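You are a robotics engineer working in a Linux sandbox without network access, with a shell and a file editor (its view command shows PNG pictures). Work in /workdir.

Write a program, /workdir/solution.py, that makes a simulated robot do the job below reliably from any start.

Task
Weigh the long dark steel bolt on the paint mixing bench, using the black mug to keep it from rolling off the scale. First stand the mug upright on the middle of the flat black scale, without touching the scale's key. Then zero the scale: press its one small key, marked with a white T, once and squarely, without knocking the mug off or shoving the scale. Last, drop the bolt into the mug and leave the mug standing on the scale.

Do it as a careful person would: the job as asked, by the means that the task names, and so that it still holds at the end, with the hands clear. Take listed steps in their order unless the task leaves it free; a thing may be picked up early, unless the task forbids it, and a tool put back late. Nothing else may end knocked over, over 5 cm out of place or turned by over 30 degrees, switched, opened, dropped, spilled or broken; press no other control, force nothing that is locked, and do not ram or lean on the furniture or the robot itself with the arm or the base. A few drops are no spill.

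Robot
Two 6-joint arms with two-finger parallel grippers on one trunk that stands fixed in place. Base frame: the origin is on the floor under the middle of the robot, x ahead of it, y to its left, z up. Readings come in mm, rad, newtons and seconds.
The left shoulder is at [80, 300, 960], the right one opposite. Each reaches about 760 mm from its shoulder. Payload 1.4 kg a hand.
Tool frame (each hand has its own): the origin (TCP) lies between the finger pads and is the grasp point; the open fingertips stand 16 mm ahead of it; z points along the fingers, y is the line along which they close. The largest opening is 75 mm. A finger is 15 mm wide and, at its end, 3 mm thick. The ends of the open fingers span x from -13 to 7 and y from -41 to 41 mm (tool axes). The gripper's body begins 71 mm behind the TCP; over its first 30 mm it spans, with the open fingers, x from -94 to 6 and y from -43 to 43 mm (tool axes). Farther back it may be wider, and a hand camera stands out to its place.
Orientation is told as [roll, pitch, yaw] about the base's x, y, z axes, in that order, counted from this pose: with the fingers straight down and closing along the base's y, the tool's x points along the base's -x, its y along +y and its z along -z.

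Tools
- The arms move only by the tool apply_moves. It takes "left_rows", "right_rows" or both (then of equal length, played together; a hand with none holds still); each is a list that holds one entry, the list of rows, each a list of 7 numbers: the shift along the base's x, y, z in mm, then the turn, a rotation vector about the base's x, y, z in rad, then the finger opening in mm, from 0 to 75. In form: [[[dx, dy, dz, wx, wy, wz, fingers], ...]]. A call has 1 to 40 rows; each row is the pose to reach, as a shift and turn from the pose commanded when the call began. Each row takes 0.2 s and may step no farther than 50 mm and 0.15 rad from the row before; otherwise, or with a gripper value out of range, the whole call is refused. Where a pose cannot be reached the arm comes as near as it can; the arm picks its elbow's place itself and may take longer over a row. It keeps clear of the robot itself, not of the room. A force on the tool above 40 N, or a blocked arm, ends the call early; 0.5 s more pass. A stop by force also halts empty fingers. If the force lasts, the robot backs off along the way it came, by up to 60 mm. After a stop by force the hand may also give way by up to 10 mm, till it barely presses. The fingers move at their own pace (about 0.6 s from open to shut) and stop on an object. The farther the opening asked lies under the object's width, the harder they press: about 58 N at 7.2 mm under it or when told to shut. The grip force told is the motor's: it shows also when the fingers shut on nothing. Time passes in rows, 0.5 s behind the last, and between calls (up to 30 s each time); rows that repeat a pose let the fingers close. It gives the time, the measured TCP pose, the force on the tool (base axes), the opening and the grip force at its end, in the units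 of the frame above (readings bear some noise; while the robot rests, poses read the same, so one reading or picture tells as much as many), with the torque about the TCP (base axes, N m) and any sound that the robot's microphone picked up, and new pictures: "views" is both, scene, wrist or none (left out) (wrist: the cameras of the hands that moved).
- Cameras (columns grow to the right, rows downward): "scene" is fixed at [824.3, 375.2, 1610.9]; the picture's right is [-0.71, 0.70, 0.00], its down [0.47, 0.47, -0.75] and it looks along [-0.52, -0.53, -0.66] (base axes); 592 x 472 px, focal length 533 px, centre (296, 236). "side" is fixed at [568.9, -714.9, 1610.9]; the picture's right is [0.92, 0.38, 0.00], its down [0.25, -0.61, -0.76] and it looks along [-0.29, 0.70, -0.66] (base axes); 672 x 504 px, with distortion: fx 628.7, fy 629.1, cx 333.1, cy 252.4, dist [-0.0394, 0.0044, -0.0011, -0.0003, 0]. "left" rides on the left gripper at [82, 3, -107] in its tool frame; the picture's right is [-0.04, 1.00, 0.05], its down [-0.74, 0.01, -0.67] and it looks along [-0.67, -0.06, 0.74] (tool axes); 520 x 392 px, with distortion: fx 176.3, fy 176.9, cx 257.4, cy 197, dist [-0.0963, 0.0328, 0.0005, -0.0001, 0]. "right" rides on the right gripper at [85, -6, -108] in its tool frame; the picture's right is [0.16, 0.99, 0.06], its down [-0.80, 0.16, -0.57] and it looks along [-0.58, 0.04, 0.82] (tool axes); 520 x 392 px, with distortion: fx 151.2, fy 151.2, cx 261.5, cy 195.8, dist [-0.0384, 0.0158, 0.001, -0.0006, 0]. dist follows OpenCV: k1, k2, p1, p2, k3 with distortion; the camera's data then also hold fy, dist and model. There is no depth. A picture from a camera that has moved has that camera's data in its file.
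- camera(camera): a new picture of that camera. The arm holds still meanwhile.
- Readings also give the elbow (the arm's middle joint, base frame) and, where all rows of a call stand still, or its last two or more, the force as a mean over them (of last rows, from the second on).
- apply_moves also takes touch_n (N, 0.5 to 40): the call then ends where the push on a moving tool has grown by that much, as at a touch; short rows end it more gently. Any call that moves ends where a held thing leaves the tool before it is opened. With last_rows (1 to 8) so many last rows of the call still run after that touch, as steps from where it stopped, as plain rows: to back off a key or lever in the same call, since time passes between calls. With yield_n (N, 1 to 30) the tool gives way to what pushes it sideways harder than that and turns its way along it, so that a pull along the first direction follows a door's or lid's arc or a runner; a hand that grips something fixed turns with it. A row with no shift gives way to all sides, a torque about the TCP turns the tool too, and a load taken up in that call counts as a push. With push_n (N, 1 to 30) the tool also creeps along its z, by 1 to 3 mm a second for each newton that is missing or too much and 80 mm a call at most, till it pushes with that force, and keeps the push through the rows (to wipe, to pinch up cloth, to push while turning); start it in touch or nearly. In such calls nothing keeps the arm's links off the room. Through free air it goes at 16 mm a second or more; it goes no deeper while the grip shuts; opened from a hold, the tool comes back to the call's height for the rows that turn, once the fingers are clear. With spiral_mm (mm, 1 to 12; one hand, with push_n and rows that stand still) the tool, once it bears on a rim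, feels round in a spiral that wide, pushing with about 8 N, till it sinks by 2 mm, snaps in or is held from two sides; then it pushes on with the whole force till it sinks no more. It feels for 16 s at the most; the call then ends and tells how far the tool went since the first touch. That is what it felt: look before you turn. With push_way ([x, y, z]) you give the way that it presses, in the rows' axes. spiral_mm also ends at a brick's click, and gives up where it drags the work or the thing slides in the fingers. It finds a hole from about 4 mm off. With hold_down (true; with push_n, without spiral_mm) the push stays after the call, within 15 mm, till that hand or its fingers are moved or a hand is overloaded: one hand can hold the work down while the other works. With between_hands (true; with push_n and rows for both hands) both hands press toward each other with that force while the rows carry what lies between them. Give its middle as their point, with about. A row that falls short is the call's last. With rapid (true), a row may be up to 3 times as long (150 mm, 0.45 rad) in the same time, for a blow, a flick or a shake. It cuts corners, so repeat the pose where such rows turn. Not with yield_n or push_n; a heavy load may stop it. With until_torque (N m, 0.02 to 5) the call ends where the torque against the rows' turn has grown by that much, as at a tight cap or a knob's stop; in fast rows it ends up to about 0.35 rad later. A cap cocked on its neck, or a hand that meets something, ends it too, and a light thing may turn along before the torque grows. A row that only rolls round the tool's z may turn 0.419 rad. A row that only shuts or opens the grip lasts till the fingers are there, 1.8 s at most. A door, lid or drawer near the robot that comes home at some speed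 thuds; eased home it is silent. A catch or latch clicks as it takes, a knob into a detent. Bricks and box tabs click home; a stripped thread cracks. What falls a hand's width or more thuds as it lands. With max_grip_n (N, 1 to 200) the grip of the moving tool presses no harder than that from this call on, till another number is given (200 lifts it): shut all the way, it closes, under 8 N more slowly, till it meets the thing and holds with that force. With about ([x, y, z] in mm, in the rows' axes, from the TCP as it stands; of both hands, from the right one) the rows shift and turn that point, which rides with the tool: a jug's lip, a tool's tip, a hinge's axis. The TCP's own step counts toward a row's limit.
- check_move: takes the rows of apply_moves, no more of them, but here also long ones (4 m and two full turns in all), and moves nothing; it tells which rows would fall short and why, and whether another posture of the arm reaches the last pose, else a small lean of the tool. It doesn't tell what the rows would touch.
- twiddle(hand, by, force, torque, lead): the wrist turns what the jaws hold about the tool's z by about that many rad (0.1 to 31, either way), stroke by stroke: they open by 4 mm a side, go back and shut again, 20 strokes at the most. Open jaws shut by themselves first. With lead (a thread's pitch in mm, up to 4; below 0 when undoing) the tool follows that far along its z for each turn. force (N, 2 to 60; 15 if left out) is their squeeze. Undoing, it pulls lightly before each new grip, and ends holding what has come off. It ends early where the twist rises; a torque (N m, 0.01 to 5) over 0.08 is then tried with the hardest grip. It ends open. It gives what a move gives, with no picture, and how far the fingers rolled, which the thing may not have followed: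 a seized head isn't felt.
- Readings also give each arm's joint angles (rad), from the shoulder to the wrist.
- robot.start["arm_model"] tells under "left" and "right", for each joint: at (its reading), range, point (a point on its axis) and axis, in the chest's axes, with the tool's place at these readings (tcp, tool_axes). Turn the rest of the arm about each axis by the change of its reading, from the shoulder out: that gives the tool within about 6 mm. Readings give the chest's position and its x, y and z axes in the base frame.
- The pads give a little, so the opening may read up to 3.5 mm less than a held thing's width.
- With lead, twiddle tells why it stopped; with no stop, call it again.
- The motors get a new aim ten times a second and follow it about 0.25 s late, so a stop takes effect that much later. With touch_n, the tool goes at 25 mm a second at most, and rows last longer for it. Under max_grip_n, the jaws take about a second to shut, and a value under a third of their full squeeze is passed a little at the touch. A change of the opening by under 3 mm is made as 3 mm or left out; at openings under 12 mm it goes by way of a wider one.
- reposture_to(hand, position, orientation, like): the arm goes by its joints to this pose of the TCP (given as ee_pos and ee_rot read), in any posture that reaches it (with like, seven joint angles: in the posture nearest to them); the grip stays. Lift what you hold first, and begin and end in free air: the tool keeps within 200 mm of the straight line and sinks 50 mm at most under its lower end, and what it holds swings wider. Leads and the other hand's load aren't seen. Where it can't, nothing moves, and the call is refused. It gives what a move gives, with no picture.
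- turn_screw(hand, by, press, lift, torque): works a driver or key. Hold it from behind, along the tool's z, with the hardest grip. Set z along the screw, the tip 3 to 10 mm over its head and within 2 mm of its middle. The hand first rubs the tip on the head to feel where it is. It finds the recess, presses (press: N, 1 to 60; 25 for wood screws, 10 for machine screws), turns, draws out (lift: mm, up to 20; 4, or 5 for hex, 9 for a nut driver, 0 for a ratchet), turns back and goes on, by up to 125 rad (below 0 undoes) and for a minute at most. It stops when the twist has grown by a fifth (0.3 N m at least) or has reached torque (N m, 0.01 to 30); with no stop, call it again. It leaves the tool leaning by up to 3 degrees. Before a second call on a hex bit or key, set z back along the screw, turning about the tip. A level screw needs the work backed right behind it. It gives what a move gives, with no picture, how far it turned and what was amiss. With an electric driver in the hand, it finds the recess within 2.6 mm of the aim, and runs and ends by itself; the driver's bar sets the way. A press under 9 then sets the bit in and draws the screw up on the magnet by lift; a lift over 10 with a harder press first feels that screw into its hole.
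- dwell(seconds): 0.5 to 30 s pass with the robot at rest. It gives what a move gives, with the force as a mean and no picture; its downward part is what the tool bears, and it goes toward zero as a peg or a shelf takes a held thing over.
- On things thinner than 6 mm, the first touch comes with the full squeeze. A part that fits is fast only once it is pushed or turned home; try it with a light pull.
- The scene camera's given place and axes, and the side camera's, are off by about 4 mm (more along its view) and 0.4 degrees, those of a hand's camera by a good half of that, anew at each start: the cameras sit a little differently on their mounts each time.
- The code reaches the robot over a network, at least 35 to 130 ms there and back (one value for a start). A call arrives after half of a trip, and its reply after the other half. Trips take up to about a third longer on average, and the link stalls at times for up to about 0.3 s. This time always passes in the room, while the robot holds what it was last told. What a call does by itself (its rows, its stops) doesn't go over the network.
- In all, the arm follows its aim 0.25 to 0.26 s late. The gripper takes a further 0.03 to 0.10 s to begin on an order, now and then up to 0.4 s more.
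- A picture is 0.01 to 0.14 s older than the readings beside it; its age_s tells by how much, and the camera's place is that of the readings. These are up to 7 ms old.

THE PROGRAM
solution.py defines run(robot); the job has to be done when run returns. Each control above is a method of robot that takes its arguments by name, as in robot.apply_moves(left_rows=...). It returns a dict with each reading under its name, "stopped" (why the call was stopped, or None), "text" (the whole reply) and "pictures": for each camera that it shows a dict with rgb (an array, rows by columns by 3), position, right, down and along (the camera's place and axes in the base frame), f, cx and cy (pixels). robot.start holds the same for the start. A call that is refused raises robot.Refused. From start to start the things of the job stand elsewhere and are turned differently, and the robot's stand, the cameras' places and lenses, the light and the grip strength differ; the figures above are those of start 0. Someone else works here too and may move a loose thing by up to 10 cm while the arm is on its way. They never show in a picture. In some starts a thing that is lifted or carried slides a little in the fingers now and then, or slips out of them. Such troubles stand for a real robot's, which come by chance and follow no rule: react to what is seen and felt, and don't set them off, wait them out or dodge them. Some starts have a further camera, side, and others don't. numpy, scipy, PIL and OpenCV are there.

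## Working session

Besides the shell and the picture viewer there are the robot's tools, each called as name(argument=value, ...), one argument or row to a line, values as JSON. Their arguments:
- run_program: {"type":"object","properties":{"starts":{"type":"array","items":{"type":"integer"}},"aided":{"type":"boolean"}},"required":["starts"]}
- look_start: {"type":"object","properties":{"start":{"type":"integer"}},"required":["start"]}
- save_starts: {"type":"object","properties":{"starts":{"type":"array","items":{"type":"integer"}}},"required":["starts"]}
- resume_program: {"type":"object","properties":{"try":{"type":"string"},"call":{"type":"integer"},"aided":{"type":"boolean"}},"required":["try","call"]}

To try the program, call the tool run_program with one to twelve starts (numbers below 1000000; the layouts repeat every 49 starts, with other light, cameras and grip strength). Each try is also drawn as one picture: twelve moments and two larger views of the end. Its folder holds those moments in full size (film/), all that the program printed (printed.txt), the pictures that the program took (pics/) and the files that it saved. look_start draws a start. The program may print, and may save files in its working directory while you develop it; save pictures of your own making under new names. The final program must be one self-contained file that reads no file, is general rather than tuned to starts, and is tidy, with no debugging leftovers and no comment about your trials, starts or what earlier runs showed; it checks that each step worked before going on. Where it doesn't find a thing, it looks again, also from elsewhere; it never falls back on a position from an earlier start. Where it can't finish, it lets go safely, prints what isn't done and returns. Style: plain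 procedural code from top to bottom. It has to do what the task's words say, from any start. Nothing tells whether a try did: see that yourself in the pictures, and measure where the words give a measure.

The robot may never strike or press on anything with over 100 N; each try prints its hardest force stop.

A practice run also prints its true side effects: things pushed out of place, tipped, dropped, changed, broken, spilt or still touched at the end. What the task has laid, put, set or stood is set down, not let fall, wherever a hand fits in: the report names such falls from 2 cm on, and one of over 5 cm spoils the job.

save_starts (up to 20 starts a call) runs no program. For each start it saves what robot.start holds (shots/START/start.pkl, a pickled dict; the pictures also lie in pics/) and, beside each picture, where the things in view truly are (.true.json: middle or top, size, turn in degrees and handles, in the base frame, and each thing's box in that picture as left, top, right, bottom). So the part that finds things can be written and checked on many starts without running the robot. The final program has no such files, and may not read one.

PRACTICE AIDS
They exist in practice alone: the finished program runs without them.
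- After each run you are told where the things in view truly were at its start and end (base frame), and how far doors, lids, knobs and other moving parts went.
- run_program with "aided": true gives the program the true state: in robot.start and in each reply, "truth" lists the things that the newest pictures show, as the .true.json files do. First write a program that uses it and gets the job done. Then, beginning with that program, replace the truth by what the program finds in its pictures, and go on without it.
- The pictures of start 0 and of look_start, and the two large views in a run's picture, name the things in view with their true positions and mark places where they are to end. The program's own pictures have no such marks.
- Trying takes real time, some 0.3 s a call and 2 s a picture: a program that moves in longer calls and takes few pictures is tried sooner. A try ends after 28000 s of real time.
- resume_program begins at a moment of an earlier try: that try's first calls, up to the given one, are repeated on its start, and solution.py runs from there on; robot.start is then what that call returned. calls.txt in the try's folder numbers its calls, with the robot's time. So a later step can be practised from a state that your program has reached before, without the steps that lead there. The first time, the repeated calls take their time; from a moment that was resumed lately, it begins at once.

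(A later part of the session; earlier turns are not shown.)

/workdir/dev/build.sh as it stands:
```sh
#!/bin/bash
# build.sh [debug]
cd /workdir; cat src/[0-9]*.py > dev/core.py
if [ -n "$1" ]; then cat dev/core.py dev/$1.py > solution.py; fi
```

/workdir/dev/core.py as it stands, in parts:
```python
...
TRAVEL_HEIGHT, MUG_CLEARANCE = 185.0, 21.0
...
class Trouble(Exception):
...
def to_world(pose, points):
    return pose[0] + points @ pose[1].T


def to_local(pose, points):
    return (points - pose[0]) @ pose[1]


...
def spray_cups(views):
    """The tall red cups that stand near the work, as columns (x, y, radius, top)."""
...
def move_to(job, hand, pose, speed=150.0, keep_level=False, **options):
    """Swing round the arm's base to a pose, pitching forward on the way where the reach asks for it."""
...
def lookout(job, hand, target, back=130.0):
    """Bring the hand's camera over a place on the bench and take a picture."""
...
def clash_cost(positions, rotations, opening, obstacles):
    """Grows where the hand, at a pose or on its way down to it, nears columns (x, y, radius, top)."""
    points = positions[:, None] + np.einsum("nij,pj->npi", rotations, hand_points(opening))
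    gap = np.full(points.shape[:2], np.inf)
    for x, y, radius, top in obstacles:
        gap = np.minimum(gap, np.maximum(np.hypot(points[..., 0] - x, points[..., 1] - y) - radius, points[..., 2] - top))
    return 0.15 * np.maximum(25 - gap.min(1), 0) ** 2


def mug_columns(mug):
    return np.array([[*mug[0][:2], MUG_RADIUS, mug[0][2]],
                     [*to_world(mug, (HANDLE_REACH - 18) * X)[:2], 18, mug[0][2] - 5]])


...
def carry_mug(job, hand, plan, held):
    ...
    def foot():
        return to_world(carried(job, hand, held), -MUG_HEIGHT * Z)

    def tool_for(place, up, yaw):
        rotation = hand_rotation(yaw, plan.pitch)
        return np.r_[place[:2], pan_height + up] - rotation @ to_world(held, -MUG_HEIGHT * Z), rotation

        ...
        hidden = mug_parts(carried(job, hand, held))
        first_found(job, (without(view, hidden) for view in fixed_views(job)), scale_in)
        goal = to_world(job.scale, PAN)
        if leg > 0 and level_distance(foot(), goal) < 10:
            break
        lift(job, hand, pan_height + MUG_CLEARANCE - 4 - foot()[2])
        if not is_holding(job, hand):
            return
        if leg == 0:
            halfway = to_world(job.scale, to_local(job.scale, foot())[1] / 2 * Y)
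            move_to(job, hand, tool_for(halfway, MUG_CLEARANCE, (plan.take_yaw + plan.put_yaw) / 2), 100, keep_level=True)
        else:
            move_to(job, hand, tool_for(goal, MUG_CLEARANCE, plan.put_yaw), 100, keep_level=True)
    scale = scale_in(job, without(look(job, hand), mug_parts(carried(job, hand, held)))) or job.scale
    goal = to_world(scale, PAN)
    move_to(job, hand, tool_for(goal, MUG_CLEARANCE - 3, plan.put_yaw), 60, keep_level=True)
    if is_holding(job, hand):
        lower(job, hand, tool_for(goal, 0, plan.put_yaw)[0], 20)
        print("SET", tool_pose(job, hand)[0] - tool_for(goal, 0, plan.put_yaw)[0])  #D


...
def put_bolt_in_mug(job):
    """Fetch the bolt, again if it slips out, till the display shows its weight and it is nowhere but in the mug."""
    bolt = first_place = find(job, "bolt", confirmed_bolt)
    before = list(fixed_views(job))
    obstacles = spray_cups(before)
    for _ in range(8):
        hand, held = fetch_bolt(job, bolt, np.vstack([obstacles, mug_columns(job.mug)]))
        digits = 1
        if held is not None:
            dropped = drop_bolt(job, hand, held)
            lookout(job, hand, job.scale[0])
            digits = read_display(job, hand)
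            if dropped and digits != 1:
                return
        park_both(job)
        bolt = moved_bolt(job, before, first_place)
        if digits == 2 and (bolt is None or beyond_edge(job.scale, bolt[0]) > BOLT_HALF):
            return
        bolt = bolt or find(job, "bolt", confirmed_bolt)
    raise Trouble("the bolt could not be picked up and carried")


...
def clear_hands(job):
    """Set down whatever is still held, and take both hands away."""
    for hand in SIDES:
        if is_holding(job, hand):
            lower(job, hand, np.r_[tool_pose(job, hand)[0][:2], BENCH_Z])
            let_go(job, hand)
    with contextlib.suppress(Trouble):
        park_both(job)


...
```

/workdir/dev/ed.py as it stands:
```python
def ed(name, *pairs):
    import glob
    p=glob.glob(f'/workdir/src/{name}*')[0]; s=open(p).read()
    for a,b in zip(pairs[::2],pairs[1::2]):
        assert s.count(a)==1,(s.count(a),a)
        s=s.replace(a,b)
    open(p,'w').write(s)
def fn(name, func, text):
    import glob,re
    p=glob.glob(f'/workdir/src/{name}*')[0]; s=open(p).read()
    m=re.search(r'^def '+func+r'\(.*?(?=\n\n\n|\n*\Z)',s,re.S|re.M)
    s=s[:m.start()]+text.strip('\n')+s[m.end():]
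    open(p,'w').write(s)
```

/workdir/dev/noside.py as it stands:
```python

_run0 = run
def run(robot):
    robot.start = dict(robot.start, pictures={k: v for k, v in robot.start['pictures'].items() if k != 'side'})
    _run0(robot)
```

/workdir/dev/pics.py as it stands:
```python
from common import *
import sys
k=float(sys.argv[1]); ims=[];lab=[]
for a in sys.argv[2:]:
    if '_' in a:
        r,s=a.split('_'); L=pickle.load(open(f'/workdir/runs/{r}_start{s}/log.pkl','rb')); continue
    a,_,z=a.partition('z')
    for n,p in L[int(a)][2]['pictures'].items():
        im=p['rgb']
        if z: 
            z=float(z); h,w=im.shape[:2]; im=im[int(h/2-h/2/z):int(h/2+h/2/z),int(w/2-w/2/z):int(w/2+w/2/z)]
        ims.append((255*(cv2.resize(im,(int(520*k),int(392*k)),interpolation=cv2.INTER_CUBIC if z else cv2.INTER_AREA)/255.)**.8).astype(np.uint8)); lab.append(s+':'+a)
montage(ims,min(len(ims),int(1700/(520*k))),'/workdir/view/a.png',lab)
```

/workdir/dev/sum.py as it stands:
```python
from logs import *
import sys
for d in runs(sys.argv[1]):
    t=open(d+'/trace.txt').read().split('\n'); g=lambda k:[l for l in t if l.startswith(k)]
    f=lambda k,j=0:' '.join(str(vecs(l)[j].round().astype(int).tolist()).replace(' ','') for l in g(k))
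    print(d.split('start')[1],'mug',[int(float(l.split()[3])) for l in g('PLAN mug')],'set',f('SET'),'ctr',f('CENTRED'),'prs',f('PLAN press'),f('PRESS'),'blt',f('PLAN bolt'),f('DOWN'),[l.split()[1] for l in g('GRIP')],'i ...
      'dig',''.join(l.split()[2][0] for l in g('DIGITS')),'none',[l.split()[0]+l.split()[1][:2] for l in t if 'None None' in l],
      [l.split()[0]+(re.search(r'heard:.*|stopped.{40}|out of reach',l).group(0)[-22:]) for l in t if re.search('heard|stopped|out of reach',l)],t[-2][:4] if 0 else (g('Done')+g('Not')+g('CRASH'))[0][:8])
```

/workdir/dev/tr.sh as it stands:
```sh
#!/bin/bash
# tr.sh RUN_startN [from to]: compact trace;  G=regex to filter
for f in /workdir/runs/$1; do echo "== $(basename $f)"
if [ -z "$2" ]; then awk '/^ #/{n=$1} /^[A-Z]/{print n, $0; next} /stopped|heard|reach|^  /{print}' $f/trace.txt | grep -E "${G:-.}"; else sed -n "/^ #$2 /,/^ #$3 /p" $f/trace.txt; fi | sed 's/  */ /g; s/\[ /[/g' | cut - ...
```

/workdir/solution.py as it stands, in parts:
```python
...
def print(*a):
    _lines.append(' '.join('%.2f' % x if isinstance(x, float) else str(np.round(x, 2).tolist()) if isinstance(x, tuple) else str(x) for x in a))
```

```bash
cd /workdir/dev && for r in 010_start11 009_start8 010_start13; do grep -nE "camera|^IN |^CAL" ../runs/$r/trace.txt | awk '/CAL left/{print} /camera left/&&!a{print;a=1} /IN /{getline; print}'; done
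```

```text
10: #9 camera left
14:CAL left [ 2.5 14.6  9. ] [ 1.2 -1.4  1. ]
156: #114 camera scene
10: #9 camera left
14:CAL left [  6.4   0.9 -12.9] [-0.3  4.   1. ]
155: #114 camera scene
10: #9 camera left
14:CAL left [-4.8 24.6 -6.4] [-0.2  1.7 -1.6]
159: #119 camera scene
```

```bash
cd /workdir/dev && python pics.py 1 010_11 9 009_8 9 010_13 9 010_11 114 009_8 114 010_13 119
```

```text
(no output)
```

View /workdir/view/a.png

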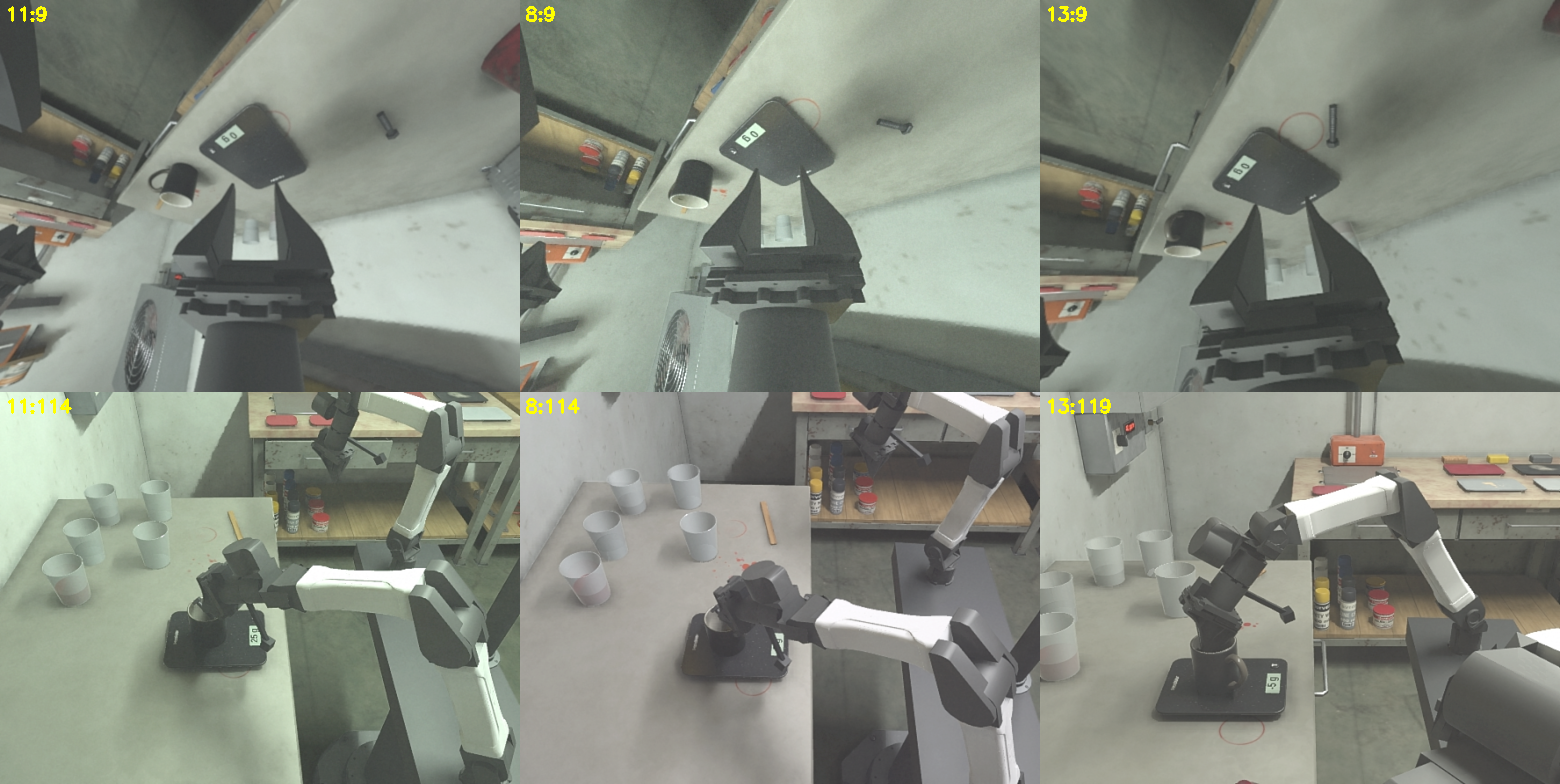

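```bash
cd /workdir/dev && python - <<'E'
from ed import *
ed('50', """    obstacles = spray_cups(before)
""", """    cups = spray_cups(before + [lookout(job, "left", bolt[0] + 100 * Y, back) for back in (150, 0)])
""", "np.vstack([obstacles, mug_columns(job.mug)]))", "np.vstack([cups, mug_columns(job.mug)]))")
E
./build.sh; cat core.py noside.py dbg.py > ../solution.py
```

```text
(no output)
```

run_program(
  starts=[25,32,8,28,29,17],
  aided=true,
)

```text
start 25: the program ran to its end; ended at 209 s after 138 calls; force stops 0; side effects: none; picture: runs/015_start25/film.png
truly, at the start (base frame, mm): mug middle [468.0, -282.0, 929.0], turned 167.0 degrees; kitchen scale pan top [583.0, -44.0, 900.0], turned -90.0 degrees; kitchen scale tare button middle [479.0, -99.0, 901.0], slid to -0.0 (shut 0.0, open 2.0); twelve mm long bolt middle [567.0, 255.0, 890.0], turned 46.0 degrees; spray gun cup middle [470.0, 357.0, 939.0], turned -103.0 degrees; engine enamel tin middle [480.0, 502.0, 931.0], turned -104.0 degrees; spray gun cup middle [610.0, 357.0, 939.0], turned -104.0 degrees; stirring stick middle [588.0, -442.0, 886.0], turned -70.0 degrees; mixing bench right drawer middle [588.0, -270.0, 742.0], slid to 0.0 (shut 0.0, open 336.0); mixing bench middle drawer middle [591.0, 354.0, 742.0], slid to 0.0 (shut 0.0, open 336.0); kitchen scale middle [565.0, -44.0, 891.0], turned -90.0 degrees; engine enamel tin middle [470.0, 648.0, 931.0], turned -82.0 degrees; mixing cup middle [699.0, -371.0, 937.0], turned -41.0 degrees
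truly, at the end (base frame, mm): mug middle [565.0, -41.0, 947.0], turned 175.0 degrees; kitchen scale pan top [583.0, -44.0, 900.0], turned -90.0 degrees; kitchen scale tare button middle [479.0, -99.0, 901.0], slid to -0.0 (shut 0.0, open 2.0); twelve mm long bolt middle [583.0, -41.0, 915.0], turned 13.0 degrees; engine enamel tin middle [480.0, 502.0, 931.0], turned -104.0 degrees; spray gun cup middle [470.0, 357.0, 939.0], turned -103.0 degrees; engine enamel tin middle [470.0, 648.0, 931.0], turned -82.0 degrees; stirring stick middle [588.0, -442.0, 886.0], turned -70.0 degrees; spray gun cup middle [610.0, 357.0, 939.0], turned -104.0 degrees; underseal tin middle [475.0, 799.0, 931.0], turned -104.0 degrees
truly, parts that move: kitchen scale tare button slides from 0 (shut) to 2 (open) mm: -0 at the start, -0 to 2 on the way, -0 at the end; mixing bench right drawer slides from 0 (shut) to 336 (open) mm: 0 at the start, 0 to 0 on the way, 0 at the end; mixing bench middle drawer slides from 0 (shut) to 336 (open) mm: 0 at the start, 0 to 0 on the way, 0 at the end; gun washer start button slides from 0 (shut) to 4 (open) mm: -0 at the start, -0 to -0 on the way, -0 at the end; gun washer air valve turns from 0 (shut) to 90 (open) degrees: -0 at the start, -0 to -0 on the way, -0 at the end

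start 32: the program ran to its end; ended at 193 s after 131 calls; force stops 0; side effects: none; picture: runs/015_start32/film.png
truly, at the start (base frame, mm): mug middle [544.0, -206.0, 926.0], turned -31.0 degrees; kitchen scale pan top [515.0, 45.0, 897.0], turned -86.0 degrees; kitchen scale tare button middle [415.0, -17.0, 898.0], slid to -0.0 (shut 0.0, open 2.0); twelve mm long bolt middle [521.0, 360.0, 887.0], turned -99.0 degrees; spray gun cup middle [373.0, 436.0, 936.0], turned -98.0 degrees; stirring stick middle [492.0, -462.0, 883.0], turned -74.0 degrees; mixing bench middle drawer middle [471.0, 339.0, 739.0], slid to 30.7 (shut 0.0, open 336.0); mixing bench right drawer middle [544.0, -281.0, 739.0], slid to 0.0 (shut 0.0, open 336.0); kitchen scale middle [497.0, 44.0, 888.0], turned -86.0 degrees; spray gun cup middle [525.0, 502.0, 936.0], turned -110.0 degrees; engine enamel tin middle [373.0, 582.0, 928.0], turned -100.0 degrees; gun washer start button middle [606.0, 548.0, 949.0], slid to -0.0 (shut 0.0, open 4.0); mixing cup middle [744.0, -280.0, 934.0], turned -61.0 degrees
truly, at the end (base frame, mm): mug middle [529.0, 48.0, 944.0], turned 14.0 degrees; kitchen scale pan top [515.0, 45.0, 897.0], turned -86.0 degrees; kitchen scale tare button middle [415.0, -17.0, 898.0], slid to -0.0 (shut 0.0, open 2.0); twelve mm long bolt middle [512.0, 43.0, 911.0], turned -117.0 degrees; spray gun cup middle [373.0, 436.0, 936.0], turned -98.0 degrees; engine enamel tin middle [373.0, 582.0, 928.0], turned -100.0 degrees; engine enamel tin middle [352.0, 728.0, 928.0], turned -78.0 degrees; stirring stick middle [492.0, -462.0, 883.0], turned -74.0 degrees; spray gun cup middle [525.0, 502.0, 936.0], turned -110.0 degrees;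 gun washer start button middle [606.0, 548.0, 949.0], slid to -0.0 (shut 0.0, open 4.0); gun washer air valve middle [566.0, 724.0, 939.0], turned to -0.0 degrees (shut 0.0, open 90.0); mixing bench middle drawer middle [471.0, 339.0, 739.0], slid to 30.7 (shut 0.0, open 336.0); underseal tin middle [346.0, 879.0, 928.0], turned -100.0 degrees
truly, parts that move: kitchen scale tare button slides from 0 (shut) to 2 (open) mm: -0 at the start, -0 to 2 on the way, -0 at the end; mixing bench middle drawer slides from 0 (shut) to 336 (open) mm: 30.7 at the start, 30.7 to 30.7 on the way, 30.7 at the end; mixing bench right drawer slides from 0 (shut) to 336 (open) mm: 0 at the start, 0 to 0 on the way, 0 at the end; gun washer start button slides from 0 (shut) to 4 (open) mm: -0 at the start, -0 to -0 on the way, -0 at the end; gun washer air valve turns from 0 (shut) to 90 (open) degrees: -0 at the start, -0 to -0 on the way, -0 at the end; gun washer lid turns from 0 (shut) to 88 (open) degrees: -0 at the start, -0 to -0 on the way, -0 at the end

start 8: the program ran to its end; ended at 209 s after 136 calls; force stops 0; side effects: none; picture: runs/015_start8/film.png
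truly, at the start (base frame, mm): mug middle [438.0, -214.0, 936.0], turned -110.0 degrees; kitchen scale pan top [553.0, 0.0, 906.0], turned -87.0 degrees; kitchen scale tare button middle [453.0, -61.0, 907.0], slid to -0.0 (shut 0.0, open 2.0); twelve mm long bolt middle [611.0, 213.0, 897.0], turned 130.0 degrees; spray gun cup middle [414.0, 393.0, 946.0], turned -99.0 degrees; stirring stick middle [522.0, -450.0, 892.0], turned -75.0 degrees; mixing bench middle drawer middle [538.0, 353.0, 749.0], slid to 0.0 (shut 0.0, open 336.0); spray gun cup middle [554.0, 402.0, 946.0], turned -100.0 degrees; mixing bench right drawer middle [576.0, -269.0, 749.0], slid to 0.0 (shut 0.0, open 336.0); engine enamel tin middle [415.0, 539.0, 937.0], turned -100.0 degrees; kitchen scale middle [535.0, -1.0, 897.0], turned -87.0 degrees; mixing cup middle [676.0, -305.0, 943.0], turned -66.0 degrees; engine enamel tin middle [396.0, 684.0, 937.0], turned -79.0 degrees
truly, at the end (base frame, mm): mug middle [555.0, -14.0, 954.0], turned -71.0 degrees; kitchen scale pan top [553.0, 0.0, 906.0], turned -87.0 degrees; kitchen scale tare button middle [453.0, -61.0, 907.0], slid to -0.0 (shut 0.0, open 2.0); twelve mm long bolt middle [548.0, 2.0, 922.0], turned 60.0 degrees; spray gun cup middle [414.0, 393.0, 946.0], turned -99.0 degrees; engine enamel tin middle [415.0, 539.0, 937.0], turned -100.0 degrees; engine enamel tin middle [396.0, 684.0, 937.0], turned -79.0 degrees; stirring stick middle [522.0, -450.0, 892.0], turned -75.0 degrees; spray gun cup middle [554.0, 402.0, 946.0], turned -100.0 degrees; gun washer start button middle [644.0, 560.0, 958.0], slid to -0.0 (shut 0.0, open 4.0); underseal tin middle [390.0, 835.0, 937.0], turned -100.0 degrees
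truly, parts that move: kitchen scale tare button slides from 0 (shut) to 2 (open) mm: -0 at the start, -0 to 2 on the way, -0 at the end; mixing bench middle drawer slides from 0 (shut) to 336 (open) mm: 0 at the start, 0 to 0 on the way, 0 at the end; mixing bench right drawer slides from 0 (shut) to 336 (open) mm: 0 at the start, 0 to 0 on the way, 0 at the end; gun washer start button slides from 0 (shut) to 4 (open) mm: -0 at the start, -0 to -0 on the way, -0 at the end; gun washer air valve turns from 0 (shut) to 90 (open) degrees: -0 at the start, -0 to -0 on the way, -0 at the end

start 28: the program ran to its end; ended at 197 s after 136 calls; force stops 0; side effects: none; picture: runs/015_start28/film.png
truly, at the start (base frame, mm): mug middle [491.0, -305.0, 928.0], turned -42.0 degrees; kitchen scale pan top [481.0, -103.0, 898.0], turned -92.0 degrees; kitchen scale tare button middle [375.0, -154.0, 899.0], slid to -0.0 (shut 0.0, open 2.0); twelve mm long bolt middle [423.0, 108.0, 889.0], turned -99.0 degrees; spray gun cup middle [381.0, 301.0, 938.0], turned -104.0 degrees; engine enamel tin middle [397.0, 446.0, 929.0], turned -106.0 degrees; spray gun cup middle [521.0, 296.0, 938.0], turned -106.0 degrees; stirring stick middle [444.0, -518.0, 884.0], turned -76.0 degrees; engine enamel tin middle [391.0, 593.0, 929.0], turned -84.0 degrees; mixing bench middle drawer middle [502.0, 298.0, 741.0], slid to 0.0 (shut 0.0, open 336.0); gun washer start button middle [628.0, 494.0, 950.0], slid to -0.0 (shut 0.0, open 4.0); mixing bench right drawer middle [479.0, -324.0, 741.0], slid to 0.0 (shut 0.0, open 336.0); mixing cup middle [646.0, -428.0, 936.0], turned -131.0 degrees; kitchen scale middle [463.0, -102.0, 889.0], turned -92.0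 degrees
truly, at the end (base frame, mm): mug middle [495.0, -106.0, 946.0], turned -12.0 degrees; kitchen scale pan top [481.0, -103.0, 898.0], turned -92.0 degrees; kitchen scale tare button middle [375.0, -154.0, 899.0], slid to -0.0 (shut 0.0, open 2.0); twelve mm long bolt middle [479.0, -102.0, 914.0], turned -140.0 degrees; engine enamel tin middle [397.0, 446.0, 929.0], turned -106.0 degrees; engine enamel tin middle [391.0, 593.0, 929.0], turned -84.0 degrees; spray gun cup middle [381.0, 301.0, 938.0], turned -104.0 degrees; stirring stick middle [444.0, -518.0, 884.0], turned -76.0 degrees; spray gun cup middle [521.0, 296.0, 938.0], turned -106.0 degrees; underseal tin middle [401.0, 744.0, 929.0], turned -106.0 degrees; gun washer start button middle [628.0, 494.0, 950.0], slid to -0.0 (shut 0.0, open 4.0); mixing cup middle [646.0, -428.0, 936.0], turned -131.0 degrees; mixing bench right drawer middle [479.0, -324.0, 741.0], slid to 0.0 (shut 0.0, open 336.0); mixing bench middle drawer middle [502.0, 298.0, 741.0], slid to 0.0 (shut 0.0, open 336.0); mixing cup middle [643.0, -649.0, 936.0], turned -92.0 degrees; kitchen scale middle [463.0, -102.0, 889.0], turned -92.0 degrees
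truly, parts that move: kitchen scale tare button slides from 0 (shut) to 2 (open) mm: -0 at the start, -0 to 2 on the way, -0 at the end; mixing bench middle drawer slides from 0 (shut) to 336 (open) mm: 0 at the start, 0 to 0 on the way, 0 at the end; gun washer start button slides from 0 (shut) to 4 (open) mm: -0 at the start, -0 to -0 on the way, -0 at the end; mixing bench right drawer slides from 0 (shut) to 336 (open) mm: 0 at the start, 0 to 0 on the way, 0 at the end; gun washer air valve turns from 0 (shut) to 90 (open) degrees: -0 at the start, -0 to -0 on the way, -0 at the end

start 29: the program ran to its end; ended at 211 s after 143 calls; force stops 0; side effects: none; picture: runs/015_start29/film.png
truly, at the start (base frame, mm): mug middle [489.0, -296.0, 935.0], turned -39.0 degrees; kitchen scale pan top [507.0, -116.0, 905.0], turned -88.0 degrees; kitchen scale tare button middle [405.0, -175.0, 906.0], slid to -0.0 (shut 0.0, open 2.0); twelve mm long bolt middle [541.0, 166.0, 896.0], turned -83.0 degrees; indicator lens middle [385.0, -260.0, 722.0], turned -101.0 degrees; engine enamel tin middle [391.0, 581.0, 936.0], turned -92.0 degrees; engine enamel tin middle [435.0, 430.0, 936.0], turned -84.0 degrees; mixing bench right drawer middle [475.0, -349.0, 748.0], slid to 45.9 (shut 0.0, open 336.0); spray gun cup middle [390.0, 308.0, 945.0], turned -68.0 degrees; kitchen scale middle [489.0, -117.0, 896.0], turned -88.0 degrees; trim clip middle [432.0, -138.0, 719.0], turned -101.0 degrees; trim clip middle [425.0, -73.0, 719.0], turned -102.0 degrees; stirring stick middle [492.0, -546.0, 891.0], turned -123.0 degrees; underseal tin middle [368.0, 723.0, 936.0], turned -102.0 degrees; dull hub cap middle [346.0, 516.0, 723.0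], turned -84.0 degrees; dull hub cap middle [352.0, 382.0, 723.0], turned -85.0 degrees
truly, at the end (base frame, mm): mug middle [519.0, -125.0, 953.0], turned -19.0 degrees; kitchen scale pan top [507.0, -116.0, 905.0], turned -88.0 degrees; kitchen scale tare button middle [405.0, -175.0, 906.0], slid to -0.0 (shut 0.0, open 2.0); twelve mm long bolt middle [502.0, -120.0, 920.0], turned -129.0 degrees; engine enamel tin middle [391.0, 581.0, 936.0], turned -92.0 degrees; engine enamel tin middle [435.0, 430.0, 936.0], turned -84.0 degrees; spray gun cup middle [390.0, 308.0, 945.0], turned -68.0 degrees; stirring stick middle [492.0, -546.0, 891.0], turned -123.0 degrees; underseal tin middle [368.0, 723.0, 936.0], turned -102.0 degrees; spray gun cup middle [561.0, 303.0, 945.0], turned -116.0 degrees; gun washer start button middle [613.0, 479.0, 957.0], slid to -0.0 (shut 0.0, open 4.0); gun washer air valve middle [579.0, 656.0, 947.0], turned to -0.0 degrees (shut 0.0, open 90.0); mixing bench right drawer middle [475.0, -349.0, 748.0], slid to 45.9 (shut 0.0, open 336.0); mixing cup middle [632.0, -442.0, 942.0], turned -143.0 degrees; mixing bench middle drawer middle [438.0, 274.0, 748.0], slid to 62.8 (shut 0.0, open 336.0); indicator lens middle [385.0, -260.0, 722.0], turned -101.0 degrees
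truly, parts that move: kitchen scale tare button slides from 0 (shut) to 2 (open) mm: -0 at the start, -0 to 2 on the way, -0 at the end; mixing bench right drawer slides from 0 (shut) to 336 (open) mm: 45.9 at the start, 45.9 to 45.9 on the way, 45.9 at the end; gun washer start button slides from 0 (shut) to 4 (open) mm: -0 at the start, -0 to -0 on the way, -0 at the end; gun washer air valve turns from 0 (shut) to 90 (open) degrees: -0 at the start, -0 to -0 on the way, -0 at the end; mixing bench middle drawer slides from 0 (shut) to 336 (open) mm: 62.8 at the start, 62.8 to 62.8 on the way, 62.8 at the end; gun washer lid turns from 0 (shut) to 88 (open) degrees: -0 at the start, -0 to -0 on the way, -0 at the end

start 17: the program ran to its end; ended at 248 s after 164 calls; force stops 0; side effects: none; picture: runs/015_start17/film.png
truly, at the start (base frame, mm): mug middle [604.0, -243.0, 932.0], turned 89.0 degrees; kitchen scale pan top [577.0, 73.0, 902.0], turned -94.0 degrees; kitchen scale tare button middle [469.0, 26.0, 903.0], slid to -0.0 (shut 0.0, open 2.0); twelve mm long bolt middle [535.0, 322.0, 893.0], turned 61.0 degrees; stirring stick middle [449.0, -267.0, 888.0], turned -121.0 degrees; spray gun cup middle [511.0, 426.0, 942.0], turned -142.0 degrees; mixing bench right drawer middle [540.0, -130.0, 745.0], slid to 27.8 (shut 0.0, open 336.0); kitchen scale middle [559.0, 74.0, 893.0], turned -94.0 degrees; mixing bench middle drawer middle [616.0, 489.0, 745.0], slid to 0.0 (shut 0.0, open 336.0); spray gun cup middle [679.0, 473.0, 942.0], turned -150.0 degrees; engine enamel tin middle [558.0, 627.0, 933.0], turned -65.0 degrees; mixing cup middle [710.0, -422.0, 939.0], turned -53.0 degrees
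truly, at the end (base frame, mm): mug middle [567.0, 94.0, 950.0], turned 119.0 degrees; kitchen scale pan top [577.0, 73.0, 902.0], turned -94.0 degrees; kitchen scale tare button middle [469.0, 26.0, 903.0], slid to -0.0 (shut 0.0, open 2.0); twelve mm long bolt middle [576.0, 79.0, 917.0], turned 179.0 degrees; spray gun cup middle [511.0, 426.0, 942.0], turned -142.0 degrees; stirring stick middle [449.0, -267.0, 888.0], turned -121.0 degrees; engine enamel tin middle [558.0, 627.0, 933.0], turned -65.0 degrees; engine enamel tin middle [516.0, 772.0, 933.0], turned -86.0 degrees
truly, parts that move: kitchen scale tare button slides from 0 (shut) to 2 (open) mm: -0 at the start, -0 to 2 on the way, -0 at the end; mixing bench right drawer slides from 0 (shut) to 336 (open) mm: 27.8 at the start, 27.8 to 27.8 on the way, 27.8 at the end; mixing bench middle drawer slides from 0 (shut) to 336 (open) mm: 0 at the start, 0 to 0 on the way, 0 at the end; gun washer start button slides from 0 (shut) to 4 (open) mm: -0 at the start, -0 to -0 on the way, -0 at the end
```

```bash
cd /workdir/dev && python sum.py '015*'; G='CUPS|SCALE NEW|PLAN bolt' ./tr.sh '015*'
```

```text
17 mug [56] set [2,2,6] ctr [2,9,2] [4,8,2] prs [28,0,-24] [0,0,1] blt [0,15,5,4] [0,15,5,4] [0,0,5] [1,-1,3] ['9.20', '9.20'] in [1,0,0] dig 12 none ['SCALEri'] ['#66heard:click', '#102nd): the held thing le'] Done: th
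25 mug [42] set [1,-1,7] ctr [3,1,6] [4,1,6] prs [-25,12,0] [1,0,0] blt [0,5,20,-4] [0,0,5] ['9.20'] in [0,0,-5] dig 12 none ['SCALEri'] ['#70heard:click'] Done: th
28 mug [26] set [0,0,3] ctr [0,2,2] [2,0,3] prs [-54,0,0] [1,0,0] blt [180,0,-5,-16] [0,0,4] ['9.20'] in [0,0,1] dig 12 none [] ['#69heard:click'] Done: th
29 mug [26, 26] set [0,-1,3] ctr [-1,0,2] [0,-2,2] prs [-52,0,0] [1,1,2] blt [180,20,-5,-16] [0,1,3] ['8.60'] in [-1,0,-1] dig 12 none [] ['#72heard:click'] Done: th
32 mug [44] set [1,1,4] ctr [-3,-2,6] [0,-3,6] prs [-42,6,0] [1,0,6] blt [180,15,10,-16] [0,0,5] ['8.80'] in [0,0,1] dig 12 none [] ['#63heard:click'] Done: th
8 mug [46] set [1,2,4] ctr [0,2,4] [1,2,4] prs [-59,6,0] [0,0,1] blt [0,30,-10,8] [0,1,2] ['8.60'] in [1,0,1] dig 12 none [] ['#64heard:click'] Done: th
== 015_start17
#5 SCALE NEW [564.2 71.1 898. ] -3.95
#81 CUPS [670. 470. 15.8] [515. 425. 14.]
#83 PLAN bolt left -2.18 [0. 15. 5. 4.]
#114 PLAN bolt left -2.18 [0. 15. 5. 4.]
== 015_start25
#5 SCALE NEW [566.7 -46.8 898. ] 0.60
#89 CUPS [605. 360. 15.2] [470. 355. 11.8]
#91 PLAN bolt left 45.05 [0. 5. 20. -4.]
== 015_start28
#5 SCALE NEW [462.5 -96.8 898. ] -1.45
#86 CUPS [375. 310. 9.8] [510. 305. 8.6]
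#88 PLAN bolt left -11.50 [180. 0. -5. -16.]
== 015_start29
#5 SCALE NEW [507.8 -124.2 898. ] 1.65
#90 CUPS [575. 300. 14.5] [405. 305. 11.8]
#92 PLAN bolt left -4.67 [180. 20. -5. -16.]
== 015_start32
#5 SCALE NEW [500.6 37.1 898. ] 3.78
#80 CUPS [375. 435. 15.] [525. 500. 10.8]
#82 PLAN bolt left -2.77 [180. 15. 10. -16.]
== 015_start8
#5 SCALE NEW [534. -5. 898.] 3.83
#82 CUPS [545. 400. 14.3] [410. 395. 7.4]
#84 PLAN bolt left 5.04 [0. 30. -10. 8.]
```

```bash
cd /workdir && dev/build.sh && grep -v '#D$' dev/core.py > solution.py && awk 'length>120{print FILENAME": "FNR": "length}' solution.py; python -m pyflakes solution.py 2>&1 | head; python -m pycodestyle --max-line-length=120 solution.py 2>&1 | head; python - <<'E'
import ast,re,collections
s=open('/workdir/solution.py').read(); t=ast.parse(s)
names=collections.Counter(n.id for n in ast.walk(t) if isinstance(n,ast.Name) and isinstance(n.ctx,ast.Load))
for n in t.body:
    if isinstance(n,ast.FunctionDef):
        if not names[n.name]: print('unused fn',n.name)
        loads={m.id for m in ast.walk(n) if isinstance(m,ast.Name) and isinstance(m.ctx,ast.Load)}
        for a in n.args.args:
            if a.arg not in loads: print('unused arg',n.name,a.arg)
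        for m in ast.walk(n):
            if isinstance(m,ast.Name) and isinstance(m.ctx,ast.Store) and m.id not in loads and m.id!='_': print('unused var',n.name,m.id)
    elif isinstance(n,ast.Assign):
        for m in ast.walk(n):
            if isinstance(m,ast.Name) and isinstance(m.ctx,ast.Store) and not names[m.id]: print('unused const',m.id)
    elif isinstance(n,(ast.Import,ast.ImportFrom)):
        for a in n.names:
            if not names[a.asname or a.name]: print('unused import',a.name)
print(len(s.split('\n')), re.findall(r'print\(.*',s), 'truth' in s, 'open(' in s)
E
```

```text
solution.py: 815: 122
solution.py: 1178: 122
python3.13: No module named pyflakes
python3.13: No module named pycodestyle
unused fn run
1414 ['print("Done: the bolt is in the mug on the zeroed scale.")', 'print(f"Not done: {\'; \'.join(name for _, name in steps)}. Reason: {trouble}.")'] False False
```

```bash
cd /workdir/dev && python - <<'E'
from ed import *
ed('45', """        gap = np.minimum(gap, np.maximum(np.hypot(points[..., 0] - x, points[..., 1] - y) - radius, points[..., 2] - top))
""", """        beside = np.hypot(points[..., 0] - x, points[..., 1] - y) - radius
        gap = np.minimum(gap, np.maximum(beside, points[..., 2] - top))
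""")
ed('50', """        if leg == 0:
            halfway = to_world(job.scale, to_local(job.scale, foot())[1] / 2 * Y)
            move_to(job, hand, tool_for(halfway, MUG_CLEARANCE, (plan.take_yaw + plan.put_yaw) / 2), 100, keep_level=True)
        else:
            move_to(job, hand, tool_for(goal, MUG_CLEARANCE, plan.put_yaw), 100, keep_level=True)
""", """        halfway = to_world(job.scale, to_local(job.scale, foot())[1] / 2 * Y), (plan.take_yaw + plan.put_yaw) / 2
        place, yaw = halfway if leg == 0 else (goal, plan.put_yaw)
        move_to(job, hand, tool_for(place, MUG_CLEARANCE, yaw), 100, keep_level=True)
""", "    with contextlib.suppress(Trouble):", "    with contextlib.suppress(Trouble, job.robot.Refused):")
E
cd .. && dev/build.sh && grep -v '#D$' dev/core.py > solution.py && awk 'length>120{print FILENAME": "FNR": "length}' solution.py; python -c "import solution"; grep -n '#' solution.py | grep -v '^.*# ----' ; cp solution.py dev/final_v1.py
```

```text
21:# The robot, in base or tool axes.
30:# The part of the bench that is searched, the height at which the search begins,
31:# and how far at most the bench reaches from the scale's middle toward the robot.
34:# The scale: origin in the middle of its top, x from the display toward the far edge.
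40:# The mug: origin in the middle of its rim, z upward, x toward the handle.
43:# The bolt: origin in its middle, z toward the head.
47:# The red spray gun cups: radius at several heights.
50:# How high the hands travel above the bench, and the carried mug above the scale.
53:# How far outward an idle arm is swung.
56:# Finger openings.
245:# An outline is an array with one row for each sample of an edge: its point, its direction,
246:# a direction toward the brighter side, and its weight. It depends on where the eye is.
628:# Poses are kept in a frame in which all cameras and both hands agree on the scale's place.
1281:        # From so low, the picture tells the direction to the bolt much better than its distance.
1307:    # A leaning hand stands on one fingertip and sinks further as the fingers come together.
```

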